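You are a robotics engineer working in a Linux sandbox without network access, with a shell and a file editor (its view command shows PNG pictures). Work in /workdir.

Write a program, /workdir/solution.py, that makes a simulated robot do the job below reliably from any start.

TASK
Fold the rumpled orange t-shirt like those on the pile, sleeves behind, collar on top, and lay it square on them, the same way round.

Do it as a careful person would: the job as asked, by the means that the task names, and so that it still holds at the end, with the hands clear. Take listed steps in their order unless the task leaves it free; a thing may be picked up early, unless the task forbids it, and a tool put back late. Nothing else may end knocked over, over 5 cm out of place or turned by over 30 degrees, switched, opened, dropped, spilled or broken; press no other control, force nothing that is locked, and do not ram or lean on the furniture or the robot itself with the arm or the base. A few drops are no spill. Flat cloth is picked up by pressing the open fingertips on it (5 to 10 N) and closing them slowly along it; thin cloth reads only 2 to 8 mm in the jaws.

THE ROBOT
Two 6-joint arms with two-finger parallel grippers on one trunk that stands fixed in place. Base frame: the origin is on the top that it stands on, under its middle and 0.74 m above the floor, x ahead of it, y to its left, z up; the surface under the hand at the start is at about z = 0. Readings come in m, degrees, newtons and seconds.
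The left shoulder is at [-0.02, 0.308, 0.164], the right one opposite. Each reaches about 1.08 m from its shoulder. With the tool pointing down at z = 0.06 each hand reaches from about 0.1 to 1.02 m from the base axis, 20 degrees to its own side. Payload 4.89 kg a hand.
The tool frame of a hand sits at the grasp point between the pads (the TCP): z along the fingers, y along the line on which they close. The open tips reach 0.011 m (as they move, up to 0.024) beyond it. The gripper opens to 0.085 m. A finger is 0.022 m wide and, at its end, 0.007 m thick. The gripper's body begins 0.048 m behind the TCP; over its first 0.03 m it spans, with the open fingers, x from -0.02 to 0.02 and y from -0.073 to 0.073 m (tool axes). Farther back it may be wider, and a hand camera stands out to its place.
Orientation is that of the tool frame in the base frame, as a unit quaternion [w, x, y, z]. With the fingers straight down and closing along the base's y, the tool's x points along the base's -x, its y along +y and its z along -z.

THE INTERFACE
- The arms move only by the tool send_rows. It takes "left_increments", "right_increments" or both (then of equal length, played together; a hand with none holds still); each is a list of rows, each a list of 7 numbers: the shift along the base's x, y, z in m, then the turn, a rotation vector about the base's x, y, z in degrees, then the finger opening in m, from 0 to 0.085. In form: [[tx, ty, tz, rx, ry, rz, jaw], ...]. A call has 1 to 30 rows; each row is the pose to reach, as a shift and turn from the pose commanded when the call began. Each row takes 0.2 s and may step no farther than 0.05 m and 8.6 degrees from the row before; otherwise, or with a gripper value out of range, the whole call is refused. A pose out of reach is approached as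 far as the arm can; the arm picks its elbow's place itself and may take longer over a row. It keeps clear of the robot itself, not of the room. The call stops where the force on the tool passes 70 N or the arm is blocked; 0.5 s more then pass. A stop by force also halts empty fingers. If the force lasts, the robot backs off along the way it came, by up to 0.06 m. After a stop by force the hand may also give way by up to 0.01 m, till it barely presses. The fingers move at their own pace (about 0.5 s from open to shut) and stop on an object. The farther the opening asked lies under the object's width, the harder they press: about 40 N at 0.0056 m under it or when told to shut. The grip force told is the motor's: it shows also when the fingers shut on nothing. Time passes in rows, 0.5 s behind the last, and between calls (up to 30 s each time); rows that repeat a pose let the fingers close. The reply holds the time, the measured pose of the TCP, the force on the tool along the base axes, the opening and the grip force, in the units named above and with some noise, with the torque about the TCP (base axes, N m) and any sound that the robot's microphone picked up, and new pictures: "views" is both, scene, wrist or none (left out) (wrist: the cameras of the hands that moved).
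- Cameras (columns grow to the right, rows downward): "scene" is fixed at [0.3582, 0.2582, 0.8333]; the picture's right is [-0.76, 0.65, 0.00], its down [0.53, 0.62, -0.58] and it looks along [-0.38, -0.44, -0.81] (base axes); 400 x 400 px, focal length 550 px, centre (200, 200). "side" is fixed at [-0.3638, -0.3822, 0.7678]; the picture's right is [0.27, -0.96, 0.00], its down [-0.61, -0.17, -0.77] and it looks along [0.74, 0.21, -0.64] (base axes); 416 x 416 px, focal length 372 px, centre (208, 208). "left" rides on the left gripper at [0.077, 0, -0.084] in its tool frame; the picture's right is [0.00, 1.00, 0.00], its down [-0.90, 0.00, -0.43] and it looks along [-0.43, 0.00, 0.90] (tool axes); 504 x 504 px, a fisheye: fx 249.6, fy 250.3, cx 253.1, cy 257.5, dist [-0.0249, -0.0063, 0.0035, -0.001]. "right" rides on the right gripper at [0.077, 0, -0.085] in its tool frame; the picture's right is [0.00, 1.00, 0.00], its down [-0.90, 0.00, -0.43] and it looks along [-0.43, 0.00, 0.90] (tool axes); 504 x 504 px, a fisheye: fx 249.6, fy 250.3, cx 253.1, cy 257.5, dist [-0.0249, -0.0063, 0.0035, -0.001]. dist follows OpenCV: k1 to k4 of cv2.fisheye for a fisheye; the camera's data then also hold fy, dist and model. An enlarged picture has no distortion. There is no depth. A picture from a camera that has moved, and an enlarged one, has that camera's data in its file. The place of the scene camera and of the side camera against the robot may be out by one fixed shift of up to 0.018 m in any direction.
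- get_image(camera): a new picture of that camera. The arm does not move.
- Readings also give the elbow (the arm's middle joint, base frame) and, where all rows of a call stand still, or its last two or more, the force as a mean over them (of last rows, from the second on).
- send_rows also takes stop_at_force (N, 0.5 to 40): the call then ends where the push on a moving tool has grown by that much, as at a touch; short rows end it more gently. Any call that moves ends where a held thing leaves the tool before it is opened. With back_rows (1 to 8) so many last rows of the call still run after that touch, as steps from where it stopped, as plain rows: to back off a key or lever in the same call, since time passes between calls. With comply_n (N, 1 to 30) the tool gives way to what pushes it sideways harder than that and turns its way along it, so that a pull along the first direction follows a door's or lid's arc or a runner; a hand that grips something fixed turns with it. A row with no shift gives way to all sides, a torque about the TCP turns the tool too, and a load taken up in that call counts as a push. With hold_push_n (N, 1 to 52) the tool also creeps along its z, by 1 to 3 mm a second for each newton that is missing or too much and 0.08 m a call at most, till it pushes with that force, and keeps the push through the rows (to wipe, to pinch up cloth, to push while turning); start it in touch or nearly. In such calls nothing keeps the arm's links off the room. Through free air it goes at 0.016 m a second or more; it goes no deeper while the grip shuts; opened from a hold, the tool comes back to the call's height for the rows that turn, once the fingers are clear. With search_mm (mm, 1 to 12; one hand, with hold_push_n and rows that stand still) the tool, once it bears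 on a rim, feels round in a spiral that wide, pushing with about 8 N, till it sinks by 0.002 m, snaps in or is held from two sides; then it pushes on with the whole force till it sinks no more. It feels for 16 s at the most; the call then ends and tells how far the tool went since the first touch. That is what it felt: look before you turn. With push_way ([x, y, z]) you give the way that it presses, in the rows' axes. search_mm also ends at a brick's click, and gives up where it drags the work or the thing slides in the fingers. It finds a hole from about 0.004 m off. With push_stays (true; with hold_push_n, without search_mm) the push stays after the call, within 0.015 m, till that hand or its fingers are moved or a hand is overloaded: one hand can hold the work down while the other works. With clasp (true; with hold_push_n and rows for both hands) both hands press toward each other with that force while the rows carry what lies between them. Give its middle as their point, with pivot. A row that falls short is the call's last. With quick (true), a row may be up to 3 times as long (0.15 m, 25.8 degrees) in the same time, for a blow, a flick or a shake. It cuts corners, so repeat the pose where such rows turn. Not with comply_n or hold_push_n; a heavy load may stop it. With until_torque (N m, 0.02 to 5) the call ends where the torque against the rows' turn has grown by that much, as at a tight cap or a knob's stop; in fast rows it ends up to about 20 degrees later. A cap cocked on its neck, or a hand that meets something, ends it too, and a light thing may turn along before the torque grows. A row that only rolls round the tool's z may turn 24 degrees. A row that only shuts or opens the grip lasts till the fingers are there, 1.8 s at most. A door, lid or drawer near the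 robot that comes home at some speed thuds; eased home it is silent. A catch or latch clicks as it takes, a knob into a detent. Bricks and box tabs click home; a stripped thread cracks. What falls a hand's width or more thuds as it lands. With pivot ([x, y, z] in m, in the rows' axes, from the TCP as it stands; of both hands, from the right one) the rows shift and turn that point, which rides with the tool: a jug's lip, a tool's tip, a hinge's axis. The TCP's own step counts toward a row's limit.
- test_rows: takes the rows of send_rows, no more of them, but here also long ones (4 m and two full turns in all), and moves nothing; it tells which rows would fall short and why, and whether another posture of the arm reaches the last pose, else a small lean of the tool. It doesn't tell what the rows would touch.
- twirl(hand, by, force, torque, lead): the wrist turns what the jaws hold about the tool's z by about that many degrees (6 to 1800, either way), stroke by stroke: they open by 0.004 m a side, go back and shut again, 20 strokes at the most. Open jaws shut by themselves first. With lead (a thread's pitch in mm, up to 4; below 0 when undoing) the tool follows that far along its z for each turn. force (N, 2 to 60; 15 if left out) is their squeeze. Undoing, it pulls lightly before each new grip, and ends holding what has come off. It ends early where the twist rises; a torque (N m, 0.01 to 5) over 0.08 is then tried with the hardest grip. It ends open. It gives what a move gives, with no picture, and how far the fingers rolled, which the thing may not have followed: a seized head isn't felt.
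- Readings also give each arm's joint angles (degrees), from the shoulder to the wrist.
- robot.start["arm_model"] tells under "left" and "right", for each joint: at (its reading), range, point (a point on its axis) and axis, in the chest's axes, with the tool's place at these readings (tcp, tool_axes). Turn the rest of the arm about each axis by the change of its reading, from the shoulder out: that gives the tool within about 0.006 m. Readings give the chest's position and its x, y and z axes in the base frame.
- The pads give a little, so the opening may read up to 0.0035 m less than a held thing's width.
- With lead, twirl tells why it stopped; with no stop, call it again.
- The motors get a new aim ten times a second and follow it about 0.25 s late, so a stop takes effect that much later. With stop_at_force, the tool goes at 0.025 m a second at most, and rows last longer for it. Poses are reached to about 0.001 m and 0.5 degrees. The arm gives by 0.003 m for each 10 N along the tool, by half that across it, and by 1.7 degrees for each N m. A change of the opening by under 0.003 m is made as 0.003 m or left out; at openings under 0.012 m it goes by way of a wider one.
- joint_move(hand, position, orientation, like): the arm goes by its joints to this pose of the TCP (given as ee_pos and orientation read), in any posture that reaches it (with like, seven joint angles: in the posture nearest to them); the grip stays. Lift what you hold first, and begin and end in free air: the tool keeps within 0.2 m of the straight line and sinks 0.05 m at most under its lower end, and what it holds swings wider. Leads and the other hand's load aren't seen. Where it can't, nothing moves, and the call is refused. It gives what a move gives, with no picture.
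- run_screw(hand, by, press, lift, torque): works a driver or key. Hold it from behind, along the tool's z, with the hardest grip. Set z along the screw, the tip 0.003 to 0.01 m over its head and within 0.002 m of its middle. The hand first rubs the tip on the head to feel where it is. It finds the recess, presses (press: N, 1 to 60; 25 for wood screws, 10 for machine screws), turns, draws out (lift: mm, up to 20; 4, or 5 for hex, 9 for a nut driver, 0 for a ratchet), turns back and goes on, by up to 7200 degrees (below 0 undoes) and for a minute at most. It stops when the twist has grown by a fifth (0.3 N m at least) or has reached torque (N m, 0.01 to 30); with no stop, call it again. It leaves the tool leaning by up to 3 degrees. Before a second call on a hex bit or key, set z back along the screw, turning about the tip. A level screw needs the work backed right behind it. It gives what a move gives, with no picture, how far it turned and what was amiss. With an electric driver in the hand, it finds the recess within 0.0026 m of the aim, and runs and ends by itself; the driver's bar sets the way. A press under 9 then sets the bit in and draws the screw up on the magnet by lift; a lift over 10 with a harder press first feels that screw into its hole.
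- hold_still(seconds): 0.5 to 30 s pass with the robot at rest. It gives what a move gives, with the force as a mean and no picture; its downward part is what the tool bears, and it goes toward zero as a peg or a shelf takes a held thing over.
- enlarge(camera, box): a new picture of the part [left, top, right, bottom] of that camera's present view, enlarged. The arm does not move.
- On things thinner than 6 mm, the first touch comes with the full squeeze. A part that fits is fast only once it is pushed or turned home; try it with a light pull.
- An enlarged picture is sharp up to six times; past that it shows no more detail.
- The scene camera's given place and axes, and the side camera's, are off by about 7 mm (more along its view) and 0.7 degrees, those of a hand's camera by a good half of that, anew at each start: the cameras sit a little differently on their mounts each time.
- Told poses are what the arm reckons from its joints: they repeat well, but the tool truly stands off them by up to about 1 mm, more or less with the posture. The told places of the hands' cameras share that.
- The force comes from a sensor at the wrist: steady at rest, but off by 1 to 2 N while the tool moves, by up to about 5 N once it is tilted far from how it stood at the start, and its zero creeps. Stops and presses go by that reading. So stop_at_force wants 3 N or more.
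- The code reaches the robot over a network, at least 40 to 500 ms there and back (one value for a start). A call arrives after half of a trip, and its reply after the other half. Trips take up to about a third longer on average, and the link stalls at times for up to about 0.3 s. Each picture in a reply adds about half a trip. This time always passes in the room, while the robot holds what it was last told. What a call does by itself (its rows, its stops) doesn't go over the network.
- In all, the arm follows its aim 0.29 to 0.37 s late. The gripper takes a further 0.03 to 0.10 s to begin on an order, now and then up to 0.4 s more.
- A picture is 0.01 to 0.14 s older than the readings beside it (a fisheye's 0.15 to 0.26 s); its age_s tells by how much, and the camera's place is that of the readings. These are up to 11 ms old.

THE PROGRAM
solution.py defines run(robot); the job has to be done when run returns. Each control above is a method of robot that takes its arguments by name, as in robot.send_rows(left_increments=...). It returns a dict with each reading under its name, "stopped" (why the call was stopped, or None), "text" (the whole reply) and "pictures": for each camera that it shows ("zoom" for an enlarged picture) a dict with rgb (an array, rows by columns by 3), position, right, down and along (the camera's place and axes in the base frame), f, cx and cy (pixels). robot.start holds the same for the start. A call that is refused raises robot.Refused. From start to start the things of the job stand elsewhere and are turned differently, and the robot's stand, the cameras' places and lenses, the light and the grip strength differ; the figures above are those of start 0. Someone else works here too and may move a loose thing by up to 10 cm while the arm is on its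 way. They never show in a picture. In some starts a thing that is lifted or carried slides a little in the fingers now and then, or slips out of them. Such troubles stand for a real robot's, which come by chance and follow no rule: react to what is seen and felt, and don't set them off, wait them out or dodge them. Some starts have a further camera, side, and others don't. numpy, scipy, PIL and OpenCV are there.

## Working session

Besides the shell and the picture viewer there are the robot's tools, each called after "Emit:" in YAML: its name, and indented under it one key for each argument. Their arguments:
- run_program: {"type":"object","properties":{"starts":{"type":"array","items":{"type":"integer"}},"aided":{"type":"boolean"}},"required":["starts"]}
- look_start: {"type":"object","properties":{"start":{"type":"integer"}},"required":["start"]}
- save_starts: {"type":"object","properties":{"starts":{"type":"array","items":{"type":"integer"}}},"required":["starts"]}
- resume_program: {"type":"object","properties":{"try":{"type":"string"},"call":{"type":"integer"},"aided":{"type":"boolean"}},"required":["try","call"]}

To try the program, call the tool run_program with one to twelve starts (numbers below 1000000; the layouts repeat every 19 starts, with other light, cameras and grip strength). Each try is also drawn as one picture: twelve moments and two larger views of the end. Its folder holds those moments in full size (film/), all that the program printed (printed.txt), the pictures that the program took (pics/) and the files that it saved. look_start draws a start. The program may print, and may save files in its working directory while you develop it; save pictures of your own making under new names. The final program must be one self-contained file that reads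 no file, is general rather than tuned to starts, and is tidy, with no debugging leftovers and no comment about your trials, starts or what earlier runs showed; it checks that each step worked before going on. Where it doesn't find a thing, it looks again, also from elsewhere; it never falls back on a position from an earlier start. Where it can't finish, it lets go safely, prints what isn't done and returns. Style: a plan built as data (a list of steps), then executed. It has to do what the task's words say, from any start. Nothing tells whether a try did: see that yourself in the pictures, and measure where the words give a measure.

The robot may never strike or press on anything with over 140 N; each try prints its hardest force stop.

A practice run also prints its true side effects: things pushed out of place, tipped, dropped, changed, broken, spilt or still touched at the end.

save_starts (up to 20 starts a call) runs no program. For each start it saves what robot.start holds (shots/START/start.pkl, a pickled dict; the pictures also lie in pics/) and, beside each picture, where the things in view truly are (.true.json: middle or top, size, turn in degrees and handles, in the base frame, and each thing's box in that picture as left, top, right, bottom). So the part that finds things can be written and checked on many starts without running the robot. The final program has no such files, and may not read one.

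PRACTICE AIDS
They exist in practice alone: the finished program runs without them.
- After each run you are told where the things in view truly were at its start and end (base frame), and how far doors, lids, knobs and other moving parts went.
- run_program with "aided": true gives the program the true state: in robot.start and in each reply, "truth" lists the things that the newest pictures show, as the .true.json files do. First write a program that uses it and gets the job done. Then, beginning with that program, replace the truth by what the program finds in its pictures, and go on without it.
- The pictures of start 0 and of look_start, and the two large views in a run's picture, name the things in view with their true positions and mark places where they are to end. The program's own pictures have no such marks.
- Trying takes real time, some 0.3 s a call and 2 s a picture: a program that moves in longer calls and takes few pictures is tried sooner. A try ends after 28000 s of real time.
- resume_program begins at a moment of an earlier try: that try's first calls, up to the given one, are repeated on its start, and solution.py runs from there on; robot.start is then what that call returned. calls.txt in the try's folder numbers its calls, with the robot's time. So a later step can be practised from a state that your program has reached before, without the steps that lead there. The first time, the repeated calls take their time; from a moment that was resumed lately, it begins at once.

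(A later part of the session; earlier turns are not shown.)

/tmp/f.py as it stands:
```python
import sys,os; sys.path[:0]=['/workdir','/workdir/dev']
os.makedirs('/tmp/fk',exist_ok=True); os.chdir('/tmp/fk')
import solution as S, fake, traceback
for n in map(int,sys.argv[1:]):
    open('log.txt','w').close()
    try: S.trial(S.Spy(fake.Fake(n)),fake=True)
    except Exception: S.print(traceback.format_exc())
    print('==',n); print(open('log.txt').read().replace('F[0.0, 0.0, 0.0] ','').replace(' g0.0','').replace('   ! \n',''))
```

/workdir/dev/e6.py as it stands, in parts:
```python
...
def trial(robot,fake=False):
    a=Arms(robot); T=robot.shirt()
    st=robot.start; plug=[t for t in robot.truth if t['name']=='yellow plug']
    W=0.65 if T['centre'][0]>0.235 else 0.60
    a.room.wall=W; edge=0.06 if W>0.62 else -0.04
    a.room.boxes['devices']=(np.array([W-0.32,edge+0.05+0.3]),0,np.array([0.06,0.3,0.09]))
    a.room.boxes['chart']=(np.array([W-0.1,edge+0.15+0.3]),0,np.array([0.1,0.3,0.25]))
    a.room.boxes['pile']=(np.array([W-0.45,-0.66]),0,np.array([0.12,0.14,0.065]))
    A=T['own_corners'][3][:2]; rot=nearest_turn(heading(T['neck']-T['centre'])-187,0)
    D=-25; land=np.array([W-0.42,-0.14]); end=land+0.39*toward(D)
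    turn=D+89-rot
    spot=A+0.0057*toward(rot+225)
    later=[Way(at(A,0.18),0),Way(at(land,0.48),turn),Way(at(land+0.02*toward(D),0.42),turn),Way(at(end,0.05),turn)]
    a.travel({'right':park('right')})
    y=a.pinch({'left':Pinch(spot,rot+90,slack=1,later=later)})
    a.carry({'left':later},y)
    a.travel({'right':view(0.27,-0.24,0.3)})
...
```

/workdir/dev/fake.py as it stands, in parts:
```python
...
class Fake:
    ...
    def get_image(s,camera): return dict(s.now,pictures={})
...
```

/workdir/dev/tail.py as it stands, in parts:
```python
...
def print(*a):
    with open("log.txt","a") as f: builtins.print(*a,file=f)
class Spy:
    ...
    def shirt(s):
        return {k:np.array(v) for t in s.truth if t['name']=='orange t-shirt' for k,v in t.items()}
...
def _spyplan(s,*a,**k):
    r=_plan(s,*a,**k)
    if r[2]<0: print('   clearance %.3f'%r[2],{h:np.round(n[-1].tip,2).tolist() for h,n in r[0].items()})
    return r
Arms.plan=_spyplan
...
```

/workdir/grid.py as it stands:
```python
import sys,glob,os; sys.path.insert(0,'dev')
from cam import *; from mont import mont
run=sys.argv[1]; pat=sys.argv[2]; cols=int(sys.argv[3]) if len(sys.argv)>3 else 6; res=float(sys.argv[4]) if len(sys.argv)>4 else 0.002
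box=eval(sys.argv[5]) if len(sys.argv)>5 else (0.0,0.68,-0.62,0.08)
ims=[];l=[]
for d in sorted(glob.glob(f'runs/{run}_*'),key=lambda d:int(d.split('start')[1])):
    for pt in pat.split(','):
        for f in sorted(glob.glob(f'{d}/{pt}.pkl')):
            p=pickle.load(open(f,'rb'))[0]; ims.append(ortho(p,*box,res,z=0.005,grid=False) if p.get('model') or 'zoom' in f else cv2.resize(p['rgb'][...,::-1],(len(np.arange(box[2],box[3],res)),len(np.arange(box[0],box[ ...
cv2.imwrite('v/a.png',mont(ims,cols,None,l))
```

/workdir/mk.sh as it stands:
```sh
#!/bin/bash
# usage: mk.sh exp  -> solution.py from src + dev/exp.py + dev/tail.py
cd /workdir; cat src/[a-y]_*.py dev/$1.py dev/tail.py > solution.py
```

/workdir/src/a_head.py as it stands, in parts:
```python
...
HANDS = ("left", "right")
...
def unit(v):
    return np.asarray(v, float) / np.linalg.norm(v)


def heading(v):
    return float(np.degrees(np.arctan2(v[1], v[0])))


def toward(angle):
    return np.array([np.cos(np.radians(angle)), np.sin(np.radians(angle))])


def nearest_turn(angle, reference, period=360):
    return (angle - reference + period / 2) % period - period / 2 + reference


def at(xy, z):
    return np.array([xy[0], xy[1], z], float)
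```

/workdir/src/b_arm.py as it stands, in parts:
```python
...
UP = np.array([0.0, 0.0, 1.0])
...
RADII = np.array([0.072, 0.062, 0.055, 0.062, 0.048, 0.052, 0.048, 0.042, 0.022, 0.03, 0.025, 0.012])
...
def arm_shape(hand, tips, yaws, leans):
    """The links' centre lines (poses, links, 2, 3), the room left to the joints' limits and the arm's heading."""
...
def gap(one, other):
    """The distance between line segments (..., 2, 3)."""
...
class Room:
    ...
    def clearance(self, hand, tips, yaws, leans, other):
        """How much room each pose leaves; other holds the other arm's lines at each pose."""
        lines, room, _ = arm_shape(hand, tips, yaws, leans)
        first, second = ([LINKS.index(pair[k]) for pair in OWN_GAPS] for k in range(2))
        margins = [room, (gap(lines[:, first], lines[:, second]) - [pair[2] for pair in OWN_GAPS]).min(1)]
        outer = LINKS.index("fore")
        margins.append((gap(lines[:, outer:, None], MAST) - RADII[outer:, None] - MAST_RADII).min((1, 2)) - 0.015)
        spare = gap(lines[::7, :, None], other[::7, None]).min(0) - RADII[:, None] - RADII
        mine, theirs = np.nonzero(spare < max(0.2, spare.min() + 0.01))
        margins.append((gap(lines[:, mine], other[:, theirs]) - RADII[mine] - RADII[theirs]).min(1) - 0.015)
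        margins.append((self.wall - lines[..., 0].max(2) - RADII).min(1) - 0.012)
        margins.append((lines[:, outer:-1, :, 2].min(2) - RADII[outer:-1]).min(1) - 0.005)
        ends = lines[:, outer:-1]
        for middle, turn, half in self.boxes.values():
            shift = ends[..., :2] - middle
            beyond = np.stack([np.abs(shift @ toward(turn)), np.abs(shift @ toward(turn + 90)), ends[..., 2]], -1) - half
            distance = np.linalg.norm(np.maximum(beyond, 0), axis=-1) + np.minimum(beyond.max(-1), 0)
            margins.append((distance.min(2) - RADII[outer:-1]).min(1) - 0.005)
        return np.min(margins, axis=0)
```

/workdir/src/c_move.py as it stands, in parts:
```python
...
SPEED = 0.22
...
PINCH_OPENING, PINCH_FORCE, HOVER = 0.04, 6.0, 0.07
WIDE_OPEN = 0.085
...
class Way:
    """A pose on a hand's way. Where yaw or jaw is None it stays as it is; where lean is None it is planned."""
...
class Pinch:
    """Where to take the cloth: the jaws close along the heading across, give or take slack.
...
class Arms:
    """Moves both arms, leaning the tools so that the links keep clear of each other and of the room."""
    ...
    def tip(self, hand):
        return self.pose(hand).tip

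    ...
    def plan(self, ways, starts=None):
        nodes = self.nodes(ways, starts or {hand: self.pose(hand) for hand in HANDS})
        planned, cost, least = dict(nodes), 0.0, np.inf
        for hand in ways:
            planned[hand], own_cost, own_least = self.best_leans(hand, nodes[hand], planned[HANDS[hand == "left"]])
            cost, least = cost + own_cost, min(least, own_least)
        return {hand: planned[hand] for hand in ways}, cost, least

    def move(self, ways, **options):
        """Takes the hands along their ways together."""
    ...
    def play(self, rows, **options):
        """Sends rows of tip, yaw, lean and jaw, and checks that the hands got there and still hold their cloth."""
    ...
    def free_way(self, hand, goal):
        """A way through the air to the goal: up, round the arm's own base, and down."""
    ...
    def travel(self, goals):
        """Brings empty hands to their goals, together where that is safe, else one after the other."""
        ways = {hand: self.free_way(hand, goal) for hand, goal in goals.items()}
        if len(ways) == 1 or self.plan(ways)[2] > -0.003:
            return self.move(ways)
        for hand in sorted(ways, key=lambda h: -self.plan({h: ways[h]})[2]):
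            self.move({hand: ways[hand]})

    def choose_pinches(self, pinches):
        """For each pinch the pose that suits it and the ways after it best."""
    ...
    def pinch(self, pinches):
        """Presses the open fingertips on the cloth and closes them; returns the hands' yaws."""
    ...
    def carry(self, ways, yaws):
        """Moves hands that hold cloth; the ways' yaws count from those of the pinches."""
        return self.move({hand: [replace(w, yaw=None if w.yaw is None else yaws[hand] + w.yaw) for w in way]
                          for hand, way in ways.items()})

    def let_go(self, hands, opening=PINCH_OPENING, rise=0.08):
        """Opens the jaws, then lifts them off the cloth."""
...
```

```bash
cd /workdir; cat > dev/e7.py <<'E'

VARIANT=[0]
def pinch_variant(self, pinches):
    v=VARIANT[0]%3; VARIANT[0]+=1; print('pinch variant',v)
    poses = self.choose_pinches(pinches)
    print('   ',{h:(int(p.yaw),np.round(p.lean).tolist()) for h,p in poses.items()})
    ways = {}
    for hand, pose in poses.items():
        low = replace(pose, tip=pose.tip + 0.004 * UP, jaw=pinches[hand].opening, speed=0.15)
        ways[hand] = self.free_way(hand, replace(low, tip=pose.tip + HOVER * UP, speed=SPEED)) + [low]
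    if len(ways) == 1 or self.plan(ways)[2] > -0.003: self.move(ways)
    else:
        for hand in sorted(ways, key=lambda h: -self.plan({h: ways[h]})[2]): self.move({hand: ways[hand]})
    def rows(spec): return {h:np.array([[*self.pose(h).tip+[0,0,dz],self.pose(h).yaw,*self.pose(h).lean,pinches[h].opening*o] for o,dz in spec]) for h in poses}
    if v==0: self.play(rows([(1,0),(1,0),(1,0),(0,0)]),hold_push_n=6,push_way=[0,0,-1])
    elif v==1:
        self.play(rows([(1,0),(1,0)]),hold_push_n=5,push_way=[0,0,-1])
        self.play(rows([(0,0.001)]))
    else:
        self.play(rows([(1,0),(1,0)]),hold_push_n=5,push_way=[0,0,-1])
        self.play(rows([(0.5,0.0003),(0,0.0015),(0,0.004)]))
    return {hand: pose.yaw for hand, pose in poses.items()}
Arms.pinch=pinch_variant
def park(hand):
    return Way(np.array([0.36,0.12,0.3]),0.,np.zeros(2),WIDE_OPEN) if hand=='left' else Way(np.array([0.42,-0.62,0.22]),0.,np.zeros(2),WIDE_OPEN)
def view(x=0.36,y=-0.25,z=0.34): return Way(np.array([x,y,z]),0.,np.array([-8.,0]),WIDE_OPEN)
def trial(robot,fake=False):
    a=Arms(robot); T=robot.shirt(); seed=int(round(T['centre'][0]*1000)); VARIANT[0]={213:0,122:1,241:2,217:0}.get(seed,0)
    W=0.65 if T['centre'][0]>0.235 else 0.60
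    a.room.wall=W; edge=0.06 if W>0.62 else -0.04
    a.room.boxes['devices']=(np.array([W-0.32,edge+0.05+0.3]),0,np.array([0.06,0.3,0.09]))
    a.room.boxes['chart']=(np.array([W-0.1,edge+0.15+0.3]),0,np.array([0.1,0.3,0.25]))
    a.travel({'right':view(0.27,-0.62,0.3)}); robot.get_image(camera='right')
    pile=max([t for t in robot.truth if 'folded' in t['name']] or [dict(centre=[0.15,-0.65,0.05],yaw=-90)],key=lambda t:t['centre'][2]); pc=np.array(pile['centre'][:2]); pa=pile['yaw']+90
    a.room.boxes['pile']=(pc,pa,np.array([0.115,0.095,0.065]))
    def look():
        a.travel({'left':park('left'),'right':view()}); robot.get_image(camera='right'); T=robot.shirt(); print('   ',T['own_corners'].tolist(),T['neck'],T['top_z']); return T
    A=T['own_corners'][3][:2]; rot=nearest_turn(heading(T['neck']-T['centre'])-187,0)
    land=np.array([0.16,-0.12]); end=np.array([W-0.07,-0.38]); D=heading(end-land)
    turn=D+89-rot
    spot=A+0.0057*toward(rot+225)
    later=[Way(at(A,0.18),0),Way(at(land-0.02*toward(D),0.48),turn),Way(at(land+0.03*toward(D),0.41),turn),Way(at(end,0.05),turn)]
    y=a.pinch({'left':Pinch(spot,rot+90,slack=1,later=later)})
    a.carry({'left':later},y)
    a.travel({'right':view(0.25,-0.24,0.3)})
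    robot.get_image(camera='right'); T=robot.shirt()
    B=T['own_corners'][2][:2] if not fake else land+[0.0,-0.05]
    f0=np.array([W-0.05,-0.27]); e0=toward(15)
    upR=[Way(at(B,0.13),0),Way(at(f0-0.40*e0,0.36),30)]
    upL=[Way(at(end,0.13),turn),Way(at(f0,0.36),turn+25)]
    y.update(a.pinch({'right':Pinch(B,D+127,slack=20,later=upR+[Way(at(f0-0.43*e0,0.33),30),Way(at([W-0.52,-0.1],0.02),30)])}))
    a.carry({'left':upL,'right':upR},y)
    r=a.pose('right')
    a.play({'right':np.array([[*(r.tip-at(0.045*e0,0)),r.yaw,*r.lean,0]])},stop_at_force=3)
    span=np.linalg.norm(a.tip('left')-a.tip('right'))-0.008; print('span',span)
    c=np.array([W-0.32,-0.05 if W<0.62 else -0.03]); phi=105; d=toward(phi); e=toward(phi-90)
    def lay(p0,p1): return [Way(at(p0+0.1*(p1-p0),0.29)),Way(at(p1,0.12)),Way(at(p1,0.015))]
    a.carry({'left':lay(f0,c+e*span/2),'right':lay(f0-span*e0,c-e*span/2)},y)
    a.let_go(HANDS)
    T=look()
    H=sorted([p[:2] for p in T['own_corners'][:2]],key=lambda p:p[0]) if not fake else [c-0.28*d-0.16*e,c-0.28*d+0.16*e]
    w=np.linalg.norm(H[1]-H[0])
    if w<0.22: return
    eh=unit(H[1]-H[0]); dh=np.array([-eh[1],eh[0]])
    Hc=c-0.425*d; g=0.135
    def pull(p,q): return [Way(at(p+0.15*(q-p),0.06),0),Way(at(p+0.7*(q-p),0.06)),Way(at(q,0.012),phi-90-heading(eh))]
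    sR,sL=H[0]+0.015*eh+0.008*dh,H[1]-0.015*eh+0.008*dh
    ways={'right':pull(sR,Hc-g*e),'left':pull(sL,Hc+g*e)}
    y=a.pinch({'right':Pinch(sR,heading(eh),slack=45,later=ways['right']),'left':Pinch(sL,heading(eh),slack=45,later=ways['left'])})
    a.carry(ways,y); a.let_go(HANDS)
    T=look()
    if fake: T=dict(own_corners=np.array([at(Hc+u*e+v*d,0) for u,v in ((-.16,0),(.16,0),(-.25,.29),(.25,.29))]),neck=at(Hc+0.405*d,0))
    C=T['own_corners'][:,:2]; H=C[:2].mean(0); N=T['neck'][:2]; L=np.linalg.norm(N-H); print('length',L)
    if L<0.37: return
    d=unit(N-H); phi=heading(d); e=toward(phi-90)
    for s in (1,-1):
        hem=max(C[:2],key=lambda p:s*(p-H)@e); cuff=max(C[2:],key=lambda p:s*(p-H)@e)
        pin={}
        for h,p,hi in (('left',cuff-s*0.012*e,0.09),('right',hem-s*0.012*e+0.012*d,0.04)):
            u=s*(p-H)@e; r=u-0.09; goal=p-s*e*(2*r-0.03)
            pin[h]=Pinch(p,phi-90,50,later=[Way(at(p+(goal-p)*(1-np.cos(t))/2,0.012+0.006*t/np.pi+hi*np.sin(t)),0,speed=0.18) for t in np.radians([35,70,110,145,180])])
        y=a.pinch(pin); a.carry({h:p.later for h,p in pin.items()},y); a.let_go(HANDS)
        T=look()
        if not fake: C=T['own_corners'][:,:2]
    if not fake: N=T['neck'][:2]; H=C[:2].mean(0)
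    d=unit(N-H); phi=heading(d); e=toward(phi-90); L=np.linalg.norm(N-H)
    pin={}
    for h,s in (('right',-1),('left',1)):
        p=N+s*0.065*e-0.015*d; goal=H+s*0.065*e+0.04*d; liked=tuple(-s*15*e)
        pin[h]=Pinch(p,phi,20,height=0.007,liked=liked,later=[Way(at(p+(goal-p)*(1-np.cos(t))/2,0.015+0.01*t/np.pi+0.11*np.sin(t)),0,speed=0.18,liked=liked) for t in np.radians([35,70,110,145,180])])
    y=a.pinch(pin); a.carry({h:p.later for h,p in pin.items()},y); a.let_go(HANDS)
    T=look()
    top=0.062; dp=toward(pa)
    if seed in (213,241):
        p=H+0.03*d; turn=nearest_turn(pa+180-phi,0)
        ways=[Way(at(p+0.03*d,0.1),0),Way(at(p+0.14*d,0.22),0),Way(at(p+0.15*d,0.31),0),Way(at([0.3,-0.6],0.31),turn),Way(at(pc-0.115*dp,0.30),turn)]
        lay=[Way(at(pc-0.09*dp,top+0.17),speed=0.12),Way(at(pc+0.02*dp,top+0.09),speed=0.12),Way(at(pc+0.07*dp,top+0.025),speed=0.1)]
    else:
        p=H+0.18*d; turn=nearest_turn(pa+180-phi,0)
        ways=[Way(at(p-0.03*d,0.1),0),Way(at(p-0.14*d,0.22),0),Way(at(p-0.15*d,0.31),0),Way(at([0.4,-0.6],0.31),turn),Way(at(pc+0.115*dp,0.30),turn)]
        lay=[Way(at(pc+0.09*dp,top+0.17),speed=0.12),Way(at(pc-0.02*dp,top+0.09),speed=0.12),Way(at(pc-0.07*dp,top+0.025),speed=0.1)]
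    y=a.pinch({'right':Pinch(p,phi,1,height=0.012,later=ways+[replace(w,yaw=turn) for w in lay],opening=0.05)})
    a.carry({'right':ways[:3]},y)
    la=Way(at(a.tip('right')[:2]+0.3*d,0.2),-75.,np.array([10.,-35]),WIDE_OPEN)
    try: a.travel({'left':la}); robot.get_image(camera='left')
    except Setback as x: print(x)
    a.carry({'right':ways[3:]},y); a.carry({'right':lay},y); a.let_go(['right'])
    a.travel({'right':view(pc[0]+0.12,pc[1],0.28)}); robot.get_image(camera='right'); T=robot.shirt(); print(T)
E
./mk.sh e7; python3 /tmp/f.py 0 3 | cut -c1-170
```

```text
== 0
#1 t=1.9 real=0 cpu=0.0 n=6 R [0.273, -0.62, 0.322] w0.085 
pinch variant 0
    {'left': (-194, [-15.0, 4.0])}
#3 t=8.4 real=0 cpu=0.1 n=29 L [0.296, -0.111, 0.03] w0.04 
#4 t=9.9 real=0 cpu=0.0 n=4 L [0.296, -0.111, 0.03] w0.004 
   clearance -0.019 {'left': [0.53, -0.38, 0.05]}
#5 t=16.6 real=0 cpu=0.1 n=30 L [0.5, -0.362, 0.099] w0.004 
#6 t=17.5 real=0 cpu=0.0 n=1 L [0.524, -0.38, 0.072] w0.004 
#7 t=20.2 real=0 cpu=0.0 n=10 R [0.253, -0.24, 0.322] w0.085 
pinch variant 1
    {'right': (1, [-8.0, -0.0])}
#9 t=22.5 real=0 cpu=0.1 n=8 R [0.163, -0.17, 0.03] w0.04 
#10 t=23.6 real=0 cpu=0.0 n=2 R [0.163, -0.17, 0.03] w0.04 
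#11 t=24.5 real=0 cpu=0.0 n=1 R [0.163, -0.17, 0.031] w0.004 
#12 t=27.2 real=0 cpu=0.0 n=10 L [0.538, -0.27, 0.379] w0.004 R [0.17, -0.374, 0.382] w0.004 
#13 t=28.1 real=0 cpu=0.0 n=1 R [0.126, -0.385, 0.382] w0.004 
span 0.437
   clearance -0.012 {'left': [0.49, 0.01, 0.02], 'right': [0.07, -0.11, 0.02]}
#14 t=31.2 real=0 cpu=0.0 n=12 L [0.491, -0.005, 0.034] w0.004 R [0.069, -0.11, 0.037] w0.004 
#15 t=32.9 real=0 cpu=0.0 n=5 L [0.491, -0.005, 0.114] w0.04 R [0.069, -0.11, 0.117] w0.04 
#16 t=36.6 real=0 cpu=0.1 n=15 L [0.36, 0.12, 0.322] w0.085 R [0.363, -0.25, 0.362] w0.085 
    [[0.222, -0.146, 0.001], [0.16, -0.173, 0.001], [0.122, -0.189, 0.005], [0.295, -0.107, 0.001]] [ 0.099 -0.148  0.001] 0.073
pinch variant 2
    {'right': (59, [-12.0, -21.0]), 'left': (-52, [5.0, -6.0])}
#18 t=40.1 real=0 cpu=0.4 n=14 L [0.489, -0.273, 0.03] w0.04 R [0.215, -0.342, 0.029] w0.04 
#19 t=41.2 real=0 cpu=0.0 n=2 L [0.489, -0.273, 0.03] w0.04 R [0.215, -0.342, 0.029] w0.04 
#20 t=42.5 real=0 cpu=0.0 n=3 L [0.489, -0.273, 0.034] w0.004 R [0.215, -0.342, 0.033] w0.004 
#21 t=44.2 real=0 cpu=0.0 n=5 L [0.514, -0.422, 0.033] w0.004 R [0.266, -0.492, 0.033] w0.004 
#22 t=45.9 real=0 cpu=0.0 n=5 L [0.514, -0.422, 0.113] w0.04 R [0.266, -0.492, 0.113] w0.04 
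#23 t=49.4 real=0 cpu=0.1 n=14 L [0.36, 0.12, 0.322] w0.085 R [0.363, -0.25, 0.362] w0.085 
    [[0.222, -0.146, 0.001], [0.16, -0.173, 0.001], [0.122, -0.189, 0.005], [0.295, -0.107, 0.001]] [ 0.099 -0.148  0.001] 0.073
length 0.4050000000000001
pinch variant 0
    {'left': (55, [14.0, 20.0]), 'right': (-41, [6.0, -5.0])}
   clearance -0.001 {'left': [0.54, -0.12, 0.01], 'right': [0.53, -0.41, 0.01]}
   clearance -0.001 {'left': [0.54, -0.12, 0.01], 'right': [0.53, -0.41, 0.01]}
#25 t=52.5 real=0 cpu=0.6 n=12 L [0.54, -0.126, 0.029] w0.04 R [0.528, -0.409, 0.03] w0.04 
#26 t=54.0 real=0 cpu=0.0 n=4 L [0.54, -0.126, 0.029] w0.004 R [0.528, -0.409, 0.03] w0.004 
   clearance -0.001 {'left': [0.29, -0.19, 0.02], 'right': [0.45, -0.43, 0.02]}
#27 t=56.9 real=0 cpu=0.0 n=11 L [0.288, -0.188, 0.041] w0.004 R [0.447, -0.433, 0.041] w0.004 
#28 t=58.6 real=0 cpu=0.0 n=5 L [0.288, -0.188, 0.121] w0.04 R [0.447, -0.433, 0.12] w0.04 
#29 t=61.1 real=0 cpu=0.1 n=9 L [0.36, 0.12, 0.322] w0.085 R [0.363, -0.25, 0.362] w0.085 
    [[0.222, -0.146, 0.001], [0.16, -0.173, 0.001], [0.122, -0.189, 0.005], [0.295, -0.107, 0.001]] [ 0.099 -0.148  0.001] 0.073
pinch variant 1
    {'left': (-124, [-18.0, -26.0]), 'right': (-58, [-8.0, 14.0])}
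   clearance -0.028 {'left': [0.09, -0.24, 0.01], 'right': [0.24, -0.49, 0.01]}
   clearance -0.026 {'left': [0.09, -0.24, 0.01]}
   clearance -0.000 {'right': [0.24, -0.49, 0.01]}
   clearance -0.000 {'right': [0.24, -0.49, 0.01]}
#31 t=64.2 real=0 cpu=0.6 n=12 R [0.247, -0.493, 0.03] w0.04 
#32 t=69.7 real=0 cpu=0.0 n=24 L [0.092, -0.232, 0.027] w0.04 
#33 t=70.8 real=0 cpu=0.0 n=2 L [0.092, -0.232, 0.027] w0.04 R [0.247, -0.493, 0.03] w0.04 
#34 t=71.7 real=0 cpu=0.0 n=1 L [0.092, -0.232, 0.028] w0.004 R [0.247, -0.493, 0.031] w0.004 
   clearance -0.001 {'left': [0.34, -0.17, 0.02], 'right': [0.33, -0.46, 0.02]}
#35 t=74.8 real=0 cpu=0.0 n=12 L [0.342, -0.17, 0.04] w0.004 R [0.327, -0.465, 0.041] w0.004 
#36 t=76.5 real=0 cpu=0.0 n=5 L [0.342, -0.17, 0.12] w0.04 R [0.327, -0.465, 0.12] w0.04 
#37 t=80.6 real=0 cpu=0.1 n=17 L [0.36, 0.12, 0.322] w0.085 R [0.363, -0.25, 0.362] w0.085 
    [[0.222, -0.146, 0.001], [0.16, -0.173, 0.001], [0.122, -0.189, 0.005], [0.295, -0.107, 0.001]] [ 0.099 -0.148  0.001] 0.073
pinch variant 2
    {'right': (15, [23.0, 6.0]), 'left': (-144, [13.0, 9.0])}
#39 t=85.9 real=0 cpu=0.2 n=23 L [0.347, -0.071, 0.033] w0.04 R [0.217, -0.103, 0.032] w0.04 
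#40 t=87.0 real=0 cpu=0.0 n=2 L [0.347, -0.071, 0.033] w0.04 R [0.217, -0.103, 0.032] w0.04 
#41 t=88.3 real=0 cpu=0.0 n=3 L [0.347, -0.071, 0.037] w0.004 R [0.217, -0.103, 0.036] w0.004 
#42 t=91.6 real=0 cpu=0.1 n=13 L [0.445, -0.396, 0.045] w0.004 R [0.317, -0.439, 0.048] w0.004 
#43 t=93.3 real=0 cpu=0.0 n=5 L [0.445, -0.396, 0.125] w0.04 R [0.317, -0.439, 0.128] w0.04 
#44 t=98.0 real=0 cpu=0.1 n=20 L [0.36, 0.12, 0.322] w0.085 R [0.363, -0.25, 0.362] w0.085 
    [[0.222, -0.146, 0.001], [0.16, -0.173, 0.001], [0.122, -0.189, 0.005], [0.295, -0.107, 0.001]] [ 0.099 -0.148  0.001] 0.073
pinch variant 0
    {'right': (-165, [-0.0, -0.0])}
#46 t=103.7 real=0 cpu=0.1 n=25 R [0.382, -0.432, 0.038] w0.05 
#47 t=105.2 real=0 cpu=0.0 n=4 R [0.382, -0.432, 0.038] w0.004 
#48 t=107.5 real=0 cpu=0.0 n=8 R [0.343, -0.287, 0.332] w0.004 
#49 t=110.6 real=0 cpu=0.0 n=12 L [0.262, 0.016, 0.218] w0.085 
#51 t=114.5 real=0 cpu=0.0 n=16 R [0.035, -0.65, 0.322] w0.004 
#52 t=117.8 real=0 cpu=0.0 n=13 R [0.22, -0.65, 0.109] w0.004 
#53 t=119.5 real=0 cpu=0.0 n=5 R [0.22, -0.65, 0.189] w0.04 
#54 t=122.8 real=0 cpu=0.0 n=13 R [0.273, -0.65, 0.302] w0.085 
{'name': array('orange t-shirt', dtype='<U14'), 'centre': array([ 0.213, -0.163,  0.026]), 'corners': array([[ 0.163, -0.269,  0.005],
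       [ 0.283, -0.236,  0.031],
       [ 0.316, -0.076,  0.008],
       [ 0.109, -0.115,  0.008]]), 'top_z': array(0.073), 'own_corners': array([[ 0.222, -0.146,  0.001],
       [ 0.16 , -0.173,  0.001],
       [ 0.122, -0.189,  0.005],
       [ 0.295, -0.107,  0.001]]), 'lies_open': array(0.24), 'neck': array([ 0.099, -0.148,  0.001]), 'box': array([ 75, -15, 237, 130])}

== 3
#1 t=1.7 real=0 cpu=0.0 n=5 R [0.273, -0.62, 0.322] w0.085 g0.1 
pinch variant 1
    {'left': (-174, [-8.0, -1.0])}
#3 t=7.6 real=0 cpu=0.1 n=26 L [0.179, -0.091, 0.03] w0.04 g0.2 
#4 t=8.7 real=0 cpu=0.0 n=2 L [0.179, -0.091, 0.03] w0.04 g0.2 
#5 t=9.6 real=0 cpu=0.0 n=1 L [0.179, -0.091, 0.031] w0.004 g0.2 
   clearance -0.019 {'left': [0.53, -0.38, 0.05]}
#6 t=16.1 real=0 cpu=0.0 n=29 L [0.524, -0.38, 0.072] w0.004 g0.2 
#7 t=18.8 real=0 cpu=0.0 n=10 R [0.253, -0.24, 0.322] w0.085 g0.1 
pinch variant 2
    {'right': (1, [-8.0, -0.0])}
#9 t=21.1 real=0 cpu=0.1 n=8 R [0.163, -0.17, 0.03] w0.04 g0.1 
#10 t=22.2 real=0 cpu=0.0 n=2 R [0.163, -0.17, 0.03] w0.04 g0.1 
#11 t=23.5 real=0 cpu=0.0 n=3 R [0.163, -0.17, 0.034] w0.004 g0.1 
#12 t=26.2 real=0 cpu=0.0 n=10 L [0.538, -0.27, 0.379] w0.004 g0.2 R [0.17, -0.374, 0.382] w0.004 g0.1 
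#13 t=27.1 real=0 cpu=0.0 n=1 R [0.126, -0.385, 0.382] w0.004 g0.1 
span 0.437
   clearance -0.012 {'left': [0.49, 0.01, 0.02], 'right': [0.07, -0.11, 0.02]}
#14 t=30.2 real=0 cpu=0.0 n=12 L [0.491, -0.005, 0.034] w0.004 g0.2 R [0.069, -0.11, 0.037] w0.004 g0.1 
#15 t=31.9 real=0 cpu=0.0 n=5 L [0.491, -0.005, 0.114] w0.04 g0.2 R [0.069, -0.11, 0.117] w0.04 g0.1 
#16 t=35.6 real=0 cpu=0.1 n=15 L [0.36, 0.12, 0.322] w0.085 g0.2 R [0.363, -0.25, 0.362] w0.085 g0.1 
    [[0.125, -0.148, 0.001], [0.076, -0.193, 0.001], [0.045, -0.222, 0.005], [0.18, -0.087, 0.001]] [ 0.01  -0.191  0.001] 0.073
pinch variant 0
    {'right': (59, [-12.0, -21.0]), 'left': (-52, [5.0, -6.0])}
#18 t=39.1 real=0 cpu=0.4 n=14 L [0.489, -0.273, 0.03] w0.04 g0.2 R [0.215, -0.342, 0.029] w0.04 g0.1 
#19 t=40.6 real=0 cpu=0.0 n=4 L [0.489, -0.273, 0.03] w0.004 g0.2 R [0.215, -0.342, 0.029] w0.004 g0.1 
#20 t=42.3 real=0 cpu=0.0 n=5 L [0.514, -0.422, 0.033] w0.004 g0.2 R [0.266, -0.492, 0.033] w0.004 g0.1 
#21 t=44.0 real=0 cpu=0.0 n=5 L [0.514, -0.422, 0.113] w0.04 g0.2 R [0.266, -0.492, 0.113] w0.04 g0.1 
#22 t=47.5 real=0 cpu=0.1 n=14 L [0.36, 0.12, 0.322] w0.085 g0.2 R [0.363, -0.25, 0.362] w0.085 g0.1 
    [[0.125, -0.148, 0.001], [0.076, -0.193, 0.001], [0.045, -0.222, 0.005], [0.18, -0.087, 0.001]] [ 0.01  -0.191  0.001] 0.073
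length 0.4050000000000001
pinch variant 1
    {'left': (55, [14.0, 20.0]), 'right': (-41, [6.0, -5.0])}
   clearance -0.001 {'left': [0.54, -0.12, 0.01], 'right': [0.53, -0.41, 0.01]}
   clearance -0.001 {'left': [0.54, -0.12, 0.01], 'right': [0.53, -0.41, 0.01]}
#24 t=50.6 real=0 cpu=0.5 n=12 L [0.54, -0.126, 0.029] w0.04 g0.2 R [0.528, -0.409, 0.03] w0.04 g0.1 
#25 t=51.7 real=0 cpu=0.0 n=2 L [0.54, -0.126, 0.029] w0.04 g0.2 R [0.528, -0.409, 0.03] w0.04 g0.1 
#26 t=52.6 real=0 cpu=0.0 n=1 L [0.54, -0.126, 0.03] w0.004 g0.2 R [0.528, -0.409, 0.031] w0.004 g0.1 
   clearance -0.001 {'left': [0.29, -0.19, 0.02], 'right': [0.45, -0.43, 0.02]}
#27 t=55.5 real=0 cpu=0.0 n=11 L [0.288, -0.188, 0.041] w0.004 g0.2 R [0.447, -0.433, 0.041] w0.004 g0.1 
#28 t=57.2 real=0 cpu=0.0 n=5 L [0.288, -0.188, 0.121] w0.04 g0.2 R [0.447, -0.433, 0.12] w0.04 g0.1 
#29 t=59.7 real=0 cpu=0.1 n=9 L [0.36, 0.12, 0.322] w0.085 g0.2 R [0.363, -0.25, 0.362] w0.085 g0.1 
    [[0.125, -0.148, 0.001], [0.076, -0.193, 0.001], [0.045, -0.222, 0.005], [0.18, -0.087, 0.001]] [ 0.01  -0.191  0.001] 0.073
pinch variant 2
    {'left': (-124, [-18.0, -26.0]), 'right': (-75, [-8.0, 31.0])}
   clearance -0.028 {'left': [0.09, -0.24, 0.01], 'right': [0.24, -0.49, 0.01]}
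   clearance -0.026 {'left': [0.09, -0.24, 0.01]}
#31 t=63.2 real=0 cpu=0.6 n=14 R [0.247, -0.499, 0.027] w0.04 g0.1 
#32 t=68.7 real=0 cpu=0.0 n=24 L [0.092, -0.232, 0.027] w0.04 g0.2 
#33 t=69.8 real=0 cpu=0.0 n=2 L [0.092, -0.232, 0.027] w0.04 g0.2 R [0.247, -0.499, 0.027] w0.04 g0.1 
#34 t=71.1 real=0 cpu=0.0 n=3 L [0.092, -0.232, 0.031] w0.004 g0.2 R [0.247, -0.499, 0.031] w0.004 g0.1 
#35 t=74.2 real=0 cpu=0.0 n=12 L [0.342, -0.17, 0.04] w0.004 g0.2 R [0.327, -0.465, 0.041] w0.004 g0.1 
#36 t=75.9 real=0 cpu=0.0 n=5 L [0.342, -0.17, 0.12] w0.04 g0.2 R [0.327, -0.465, 0.12] w0.04 g0.1 
#37 t=80.0 real=0 cpu=0.1 n=17 L [0.36, 0.12, 0.322] w0.085 g0.2 R [0.363, -0.25, 0.362] w0.085 g0.1 
    [[0.125, -0.148, 0.001], [0.076, -0.193, 0.001], [0.045, -0.222, 0.005], [0.18, -0.087, 0.001]] [ 0.01  -0.191  0.001] 0.073
pinch variant 0
    {'right': (15, [23.0, 6.0]), 'left': (-144, [13.0, 9.0])}
#39 t=85.3 real=0 cpu=0.3 n=23 L [0.347, -0.071, 0.033] w0.04 g0.2 R [0.217, -0.103, 0.032] w0.04 g0.1 
#40 t=86.8 real=0 cpu=0.0 n=4 L [0.347, -0.071, 0.033] w0.004 g0.2 R [0.217, -0.103, 0.032] w0.004 g0.1 
#41 t=90.3 real=0 cpu=0.1 n=14 L [0.445, -0.396, 0.045] w0.004 g0.2 R [0.317, -0.439, 0.048] w0.004 g0.1 
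#42 t=92.0 real=0 cpu=0.0 n=5 L [0.445, -0.396, 0.125] w0.04 g0.2 R [0.317, -0.439, 0.128] w0.04 g0.1 
#43 t=96.7 real=0 cpu=0.1 n=20 L [0.36, 0.12, 0.322] w0.085 g0.2 R [0.363, -0.25, 0.362] w0.085 g0.1 
    [[0.125, -0.148, 0.001], [0.076, -0.193, 0.001], [0.045, -0.222, 0.005], [0.18, -0.087, 0.001]] [ 0.01  -0.191  0.001] 0.073
pinch variant 1
    {'right': (-165, [-0.0, -0.0])}
#45 t=102.4 real=0 cpu=0.1 n=25 R [0.343, -0.287, 0.038] w0.05 g0.1 
#46 t=103.5 real=0 cpu=0.0 n=2 R [0.343, -0.287, 0.038] w0.05 g0.1 
#47 t=104.4 real=0 cpu=0.0 n=1 R [0.343, -0.287, 0.039] w0.004 g0.1 
#48 t=106.7 real=0 cpu=0.0 n=8 R [0.382, -0.432, 0.332] w0.004 g0.1 
#49 t=110.0 real=0 cpu=0.0 n=13 L [0.301, -0.129, 0.218] w0.085 g0.2 
#51 t=113.3 real=0 cpu=0.0 n=13 R [0.282, -0.766, 0.322] w0.004 g0.1 
#52 t=116.6 real=0 cpu=0.0 n=13 R [0.102, -0.721, 0.109] w0.004 g0.1 
#53 t=118.3 real=0 cpu=0.0 n=5 R [0.102, -0.721, 0.189] w0.04 g0.1 
#54 t=122.0 real=0 cpu=0.0 n=15 R [0.293, -0.738, 0.302] w0.085 g0.1 
{'name': array('orange t-shirt', dtype='<U14'), 'centre': array([ 0.122, -0.167,  0.026]), 'corners': array([[ 0.11 , -0.283,  0.005],
       [ 0.212, -0.212,  0.031],
       [ 0.191, -0.05 ,  0.008],
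       [ 0.008, -0.156,  0.008]]), 'top_z': array(0.073), 'own_corners': array([[ 0.125, -0.148,  0.001],
       [ 0.076, -0.193,  0.001],
       [ 0.045, -0.222,  0.005],
       [ 0.18 , -0.087,  0.001]]), 'lies_open': array(0.24), 'neck': array([ 0.01 , -0.191,  0.001]), 'box': array([ 91, -12, 245, 118])}
```

```bash
cd /workdir; python3 - <<'E'
s=open('src/b_arm.py').read()
s=s.replace("        return np.min(margins, axis=0)\n","        self.margins = margins  # DEV\n        return np.min(margins, axis=0)\n")
open('src/b_arm.py','w').write(s)
s=open('dev/tail.py').read()
s=s.replace("""    if r[2]<0: print('   clearance %.3f'%r[2],{h:np.round(n[-1].tip,2).tolist() for h,n in r[0].items()})
""","""    if r[2]<-0.002:
        for h,ns in r[0].items():
            o=HANDS[h=='left']; on=r[0].get(o) or [s.pose(o)]*len(ns); f=lambda n:(np.array([q.tip for q in n]),np.array([q.yaw for q in n]),np.array([q.lean for q in n]))
            m=s.room.clearance(h,*f(ns),arm_shape(o,*f(on))[0]); k=m.argmin(); M=np.array(s.room.margins)[:,k]
            if m[k]<-0.002: print('   clearance %.3f'%m[k],h,f'node {k}/{len(ns)-1}',(['joint','own','mast','other','wall','table']+list(s.room.boxes))[M.argmin()],ns[k].tip.round(2),int(ns[k].yaw),ns[k].lean.round())
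""")
open('dev/tail.py','w').write(s)
E
./mk.sh e7; python3 /tmp/f.py 0 3 16 7| grep -E "clear|==|Err"
```

```text
== 0
   clearance -0.012 right node 0/7 joint [ 0.12 -0.39  0.36] 31 [-16.   0.]
   clearance -0.026 left node 10/10 other [ 0.09 -0.24  0.01] -124 [-18. -26.]
== 3
   clearance -0.012 right node 0/7 joint [ 0.12 -0.39  0.36] 31 [-16.   0.]
   clearance -0.026 left node 10/10 other [ 0.09 -0.24  0.01] -124 [-18. -26.]
== 16
   clearance -0.003 left node 8/18 other [ 0.14 -0.11  0.48] -122 [-32. -24.]
   clearance -0.004 left node 9/9 other [ 0.14 -0.22  0.01] -108 [-10. -30.]
   clearance -0.004 right node 9/9 other [ 0.29 -0.47  0.01] -108 [-3. -8.]
   clearance -0.002 right node 7/7 pile [ 0.29 -0.47  0.01] -108 [-3. -8.]
   clearance -0.004 right node 6/7 other [ 0.29 -0.47  0.07] -108 [-3. -8.]
   clearance -0.004 left node 0/6 other [ 0.14 -0.22  0.01] -108 [-10. -30.]
   clearance -0.004 right node 0/6 other [ 0.29 -0.47  0.01] -108 [-3. -8.]
== 7
   clearance -0.012 right node 0/7 joint [ 0.12 -0.39  0.36] 31 [-16.   0.]
   clearance -0.026 left node 10/10 other [ 0.09 -0.24  0.01] -124 [-18. -26.]
```

```bash
cd /workdir; python3 - <<'E'
s=open('src/b_arm.py').read()
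s=s.replace("        spare = gap(lines[::7, :, None], other[::7, None]).min(0) - RADII[:, None] - RADII\n","        few = slice(None, None, 1 + len(lines) // 120)\n        spare = gap(lines[few, :, None], other[few, None]).min(0) - RADII[:, None] - RADII\n")
open('src/b_arm.py','w').write(s)
s=open('dev/e7.py').read()
s=s.replace("    A=T['own_corners'][3][:2];","    a.travel({'right':Way(np.array([0.38,-0.76,0.2]),0.,np.zeros(2))})\n    A=T['own_corners'][3][:2];")
s=s.replace("Way(at(f0-0.40*e0,0.36),30)]","Way(at(f0-0.40*e0,0.36),30,np.array([-26.,0]))]")
open('dev/e7.py','w').write(s)
E
./mk.sh e7; python3 /tmp/f.py 0 3 16 7| grep -E "clear|==|Err"
```

```text
== 0
   clearance -0.026 left node 10/10 other [ 0.09 -0.24  0.01] -124 [-18. -26.]
== 3
   clearance -0.026 left node 10/10 other [ 0.09 -0.24  0.01] -124 [-18. -26.]
== 16
   clearance -0.004 left node 9/9 other [ 0.14 -0.22  0.01] -108 [-10. -30.]
   clearance -0.004 right node 9/9 other [ 0.29 -0.47  0.01] -108 [-3. -8.]
   clearance -0.002 right node 7/7 pile [ 0.29 -0.47  0.01] -108 [-3. -8.]
   clearance -0.004 right node 6/7 other [ 0.29 -0.47  0.07] -108 [-3. -8.]
   clearance -0.004 left node 0/6 other [ 0.14 -0.22  0.01] -108 [-10. -30.]
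   clearance -0.004 right node 0/6 other [ 0.29 -0.47  0.01] -108 [-3. -8.]
== 7
   clearance -0.026 left node 10/10 other [ 0.09 -0.24  0.01] -124 [-18. -26.]
```

Emit:
run_program:
  starts: [0,3,16,7]
  aided: true

```text
start 0: the program ran to its end; ended at 59 s after 24 calls; force stops 0; side effects: none; picture: runs/009_start0/film.png
truly, at the start (base frame, m): orange t-shirt middle [0.213, -0.163, 0.026], its own corners (two of the hem, then the upper outer ends) [[0.222, -0.146, 0.001], [0.16, -0.173, 0.001], [0.122, -0.189, 0.005], [0.295, -0.107, 0.001]], the middle of its top edge [0.099, -0.148, 0.001], 24% lying open; yellow plug middle [0.164, 0.022, 0.008], turned -90.0 degrees
truly, at the end (base frame, m): orange t-shirt middle [0.351, -0.305, 0.009], its own corners (two of the hem, then the upper outer ends) [[0.541, -0.433, 0.002], [0.264, -0.507, 0.002], [0.093, -0.263, 0.004], [0.517, -0.216, 0.017]], the middle of its top edge [0.298, -0.255, 0.028], 59% lying open; yellow plug middle [0.164, 0.13, 0.008], turned -90.0 degrees; white plug middle [0.167, 0.174, 0.008], turned -90.0 degrees; wiring chart middle [0.497, 0.38, 0.133], turned -90.0 degrees; yellow plug middle [0.164, 0.022, 0.008], turned -90.0 degrees; yellow lead middle [0.13, 0.076, 0.003]; white plug middle [0.167, 0.282, 0.008], turned -90.0 degrees; white lead middle [0.13, 0.229, 0.003]

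start 3: the program ran to its end; ended at 63 s after 24 calls; force stops 0; side effects: none; picture: runs/009_start3/film.png
truly, at the start (base frame, m): orange t-shirt middle [0.122, -0.167, 0.026], its own corners (two of the hem, then the upper outer ends) [[0.125, -0.148, 0.001], [0.076, -0.193, 0.001], [0.045, -0.222, 0.005], [0.18, -0.087, 0.001]], the middle of its top edge [0.01, -0.191, 0.001], 24% lying open; yellow plug middle [0.164, -0.028, 0.008], turned -90.0 degrees; yellow plug middle [0.164, 0.08, 0.008], turned -90.0 degrees; white plug middle [0.167, 0.124, 0.008], turned -90.0 degrees; yellow lead middle [0.13, 0.026, 0.003]; folded orange t-shirt middle [0.17, -0.738, 0.052], turned -104.0 degrees
truly, at the end (base frame, m): orange t-shirt middle [0.348, -0.28, 0.007], its own corners (two of the hem, then the upper outer ends) [[0.547, -0.433, 0.002], [0.261, -0.508, 0.002], [0.093, -0.198, 0.005], [0.506, -0.226, 0.015]], the middle of its top edge [0.331, -0.125, 0.003], 76% lying open; wiring chart middle [0.497, 0.33, 0.133], turned -90.0 degrees; white plug middle [0.167, 0.124, 0.008], turned -90.0 degrees; yellow plug middle [0.164, 0.08, 0.008], turned -90.0 degrees; white plug middle [0.167, 0.232, 0.008], turned -90.0 degrees; yellow plug middle [0.164, -0.028, 0.008], turned -90.0 degrees; white lead middle [0.13, 0.179, 0.003]; yellow lead middle [0.13, 0.026, 0.003]

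start 16: the program ran to its end; ended at 62 s after 25 calls; force stops 0; side effects: none; picture: runs/009_start16/film.png
truly, at the start (base frame, m): orange t-shirt middle [0.241, -0.134, 0.026], its own corners (two of the hem, then the upper outer ends) [[0.252, -0.119, 0.001], [0.187, -0.135, 0.001], [0.146, -0.145, 0.005], [0.33, -0.092, 0.001]], the middle of its top edge [0.13, -0.101, 0.001], 24% lying open; folded orange t-shirt middle [0.226, -0.602, 0.052], turned -71.0 degrees; folded orange t-shirt middle [0.237, -0.601, 0.031], turned -70.0 degrees; yellow plug middle [0.214, 0.072, 0.008], turned -90.0 degrees; folded orange t-shirt middle [0.23, -0.596, 0.01], turned -73.0 degrees; yellow lead middle [0.18, 0.126, 0.003]; yellow plug middle [0.214, 0.18, 0.008], turned -90.0 degrees; white plug middle [0.216, 0.224, 0.008], turned -90.0 degrees
truly, at the end (base frame, m): orange t-shirt middle [0.398, -0.289, 0.008], its own corners (two of the hem, then the upper outer ends) [[0.593, -0.415, 0.002], [0.299, -0.486, 0.012], [0.142, -0.283, 0.006], [0.56, -0.204, 0.014]], the middle of its top edge [0.36, -0.199, 0.002], 61% lying open; yellow plug middle [0.214, 0.072, 0.008], turned -90.0 degrees; yellow plug middle [0.214, 0.18, 0.008], turned -90.0 degrees; white plug middle [0.216, 0.224, 0.008], turned -90.0 degrees; yellow lead middle [0.18, 0.126, 0.003]; white lead middle [0.18, 0.279, 0.003]; white plug middle [0.216, 0.332, 0.008], turned -90.0 degrees; wiring chart middle [0.547, 0.43, 0.133], turned -90.0 degrees

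start 7: the program ran to its end; ended at 56 s after 24 calls; force stops 0; side effects: none; picture: runs/009_start7/film.png
truly, at the start (base frame, m): orange t-shirt middle [0.217, -0.18, 0.026], its own corners (two of the hem, then the upper outer ends) [[0.227, -0.164, 0.001], [0.164, -0.186, 0.001], [0.124, -0.2, 0.005], [0.302, -0.13, 0.001]], the middle of its top edge [0.104, -0.158, 0.001], 23% lying open; folded orange t-shirt middle [0.063, -0.622, 0.052], turned -89.0 degrees; yellow plug middle [0.164, 0.022, 0.008], turned -90.0 degrees; folded orange t-shirt middle [0.076, -0.622, 0.031], turned -88.0 degrees; folded orange t-shirt middle [0.067, -0.619, 0.01], turned -90.0 degrees; yellow plug middle [0.164, 0.13, 0.008], turned -90.0 degrees
truly, at the end (base frame, m): orange t-shirt middle [0.342, -0.312, 0.008], its own corners (two of the hem, then the upper outer ends) [[0.539, -0.436, 0.002], [0.247, -0.508, 0.002], [0.084, -0.305, 0.007], [0.515, -0.233, 0.009]], the middle of its top edge [0.304, -0.216, 0.002], 61% lying open; yellow plug middle [0.164, 0.13, 0.008], turned -90.0 degrees; white plug middle [0.166, 0.174, 0.008], turned -90.0 degrees; wiring chart middle [0.497, 0.38, 0.133], turned -90.0 degrees; yellow plug middle [0.164, 0.022, 0.008], turned -90.0 degrees; yellow lead middle [0.13, 0.076, 0.003]; white plug middle [0.166, 0.282, 0.008], turned -90.0 degrees; white lead middle [0.13, 0.229, 0.003]
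```

```bash
cd /workdir; cat runs/009_start0/log.txt | cut -c1-230; python3 grid.py 009 'p00[2-7]_right' 6 0.0024 '(-0.02,0.68,-0.62,0.14)'
```

```text
#1 t=2.0 real=3 cpu=0.0 n=6 R [0.273, -0.62, 0.323] F[0.3, 0.2, -0.4] w0.0852 g0.1 
#2 pic 1 right
#3 t=3.9 real=3 cpu=0.0 n=5 R [0.38, -0.76, 0.222] F[-0.1, 0.2, 0.4] w0.0852 g0.1 
pinch variant 0
    {'left': (-14, [0.0, -0.0])}
#4 t=6.5 real=27 cpu=0.1 n=9 L [0.29, -0.109, 0.031] F[-0.2, 0.1, 0.3] w0.0404 g0.1 
#5 t=9.4 real=67 cpu=0.0 n=4 L [0.29, -0.11, 0.027] F[1.2, -0.6, 6.9] w0.0067 g21.8 
#6 t=15.8 real=144 cpu=0.0 n=28 L [0.523, -0.379, 0.069] F[1.6, -0.4, -1.5] w0.0065 g20.0 
#7 t=19.1 real=46 cpu=0.0 n=12 R [0.252, -0.24, 0.321] F[0.1, -0.4, -0.6] w0.0852 g0.1 
#8 pic 2 right
pinch variant 1
    {'right': (21, [-30.0, -12.0])}
#9 t=22.2 real=46 cpu=0.1 n=10 R [0.16, -0.267, 0.028] F[-0.1, 0.4, -0.1] w0.04 g0.0 
#10 t=23.3 real=24 cpu=0.0 n=2 R [0.159, -0.266, 0.027] F[-0.5, 0.2, 3.8] w0.04 g0.6 
#11 t=24.2 real=17 cpu=0.0 n=1 R [0.16, -0.267, 0.028] F[0.3, 0.2, 4.3] w0.0029 g39.5 
#12 t=27.2 real=67 cpu=0.1 n=10 L [0.538, -0.268, 0.378] F[4.0, -0.8, -2.1] w0.0065 g20.3 R [0.173, -0.373, 0.379] F[0.7, 0.3, -1.1] w0.0024 g40.2 
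#13 t=29.7 real=39 cpu=0.0 n=1 R [0.13, -0.385, 0.379] F[3.1, 0.6, -0.8] w0.0024 g40.6 
span 0.4361972407974122
#14 t=33.0 real=44 cpu=0.0 n=13 L [0.491, -0.006, 0.034] F[-2.7, -0.3, 2.4] w0.0065 g19.8 R [0.069, -0.11, 0.038] F[1.2, -0.2, 0.0] w0.0024 g39.8 
#15 t=35.0 real=15 cpu=0.0 n=5 L [0.491, -0.005, 0.114] F[-1.9, -0.6, -0.6] w0.0404 g0.2 R [0.068, -0.11, 0.118] F[0.2, -0.5, -0.6] w0.0404 g0.1 
#16 t=38.3 real=9 cpu=0.1 n=13 L [0.36, 0.12, 0.322] F[0.8, -0.4, -0.8] w0.0852 g0.0 R [0.364, -0.25, 0.362] F[0.3, 0.1, -0.4] w0.0852 g0.0 
#17 pic 3 right
    [[0.528, -0.196, 0.004], [0.245, -0.287, 0.009], [0.081, -0.086, 0.008], [0.498, 0.018, 0.017]] [ 0.286 -0.039  0.032] 0.043
pinch variant 2
    {'right': (85, [-1.0, -8.0]), 'left': (-49, [5.0, -6.0])}
#18 t=42.6 real=7 cpu=0.4 n=15 L [0.51, -0.191, 0.031] F[1.3, -0.4, -0.2] w0.04 g0.0 R [0.256, -0.272, 0.031] F[0.0, 0.1, 0.5] w0.0396 g0.1 
#19 t=43.7 real=10 cpu=0.0 n=2 L [0.51, -0.191, 0.026] F[0.3, 0.1, 0.0] w0.04 g0.1 R [0.257, -0.272, 0.028] F[-0.1, 0.4, -0.1] w0.0396 g0.0 
#20 t=50.5 real=53 cpu=0.0 n=3 L [0.509, -0.191, 0.03] F[-0.6, -0.6, -1.2] w0.004 g14.4 R [0.257, -0.272, 0.031] F[1.6, 1.2, -0.7] w0.0036 g15.1 
#21 t=52.8 real=18 cpu=0.0 n=7 L [0.514, -0.423, 0.034] F[-0.2, -1.1, -1.3] w0.004 g14.2 R [0.262, -0.495, 0.035] F[2.5, 1.2, -0.2] w0.0036 g15.1 
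#22 t=54.7 real=10 cpu=0.0 n=5 L [0.514, -0.423, 0.113] F[2.3, 0.5, -1.2] w0.04 g0.1 R [0.262, -0.495, 0.114] F[0.3, 0.0, -0.8] w0.0396 g0.0 
#23 t=58.5 real=6 cpu=0.1 n=14 L [0.36, 0.121, 0.322] F[-0.1, -0.3, -0.1] w0.0852 g0.0 R [0.363, -0.25, 0.362] F[0.3, -0.1, -0.3] w0.0848 g0.0 
#24 pic 4 right
    [[0.541, -0.433, 0.002], [0.264, -0.507, 0.002], [0.093, -0.263, 0.004], [0.517, -0.216, 0.017]] [ 0.298 -0.255  0.028] 0.039
length 0.2390507268342851
```

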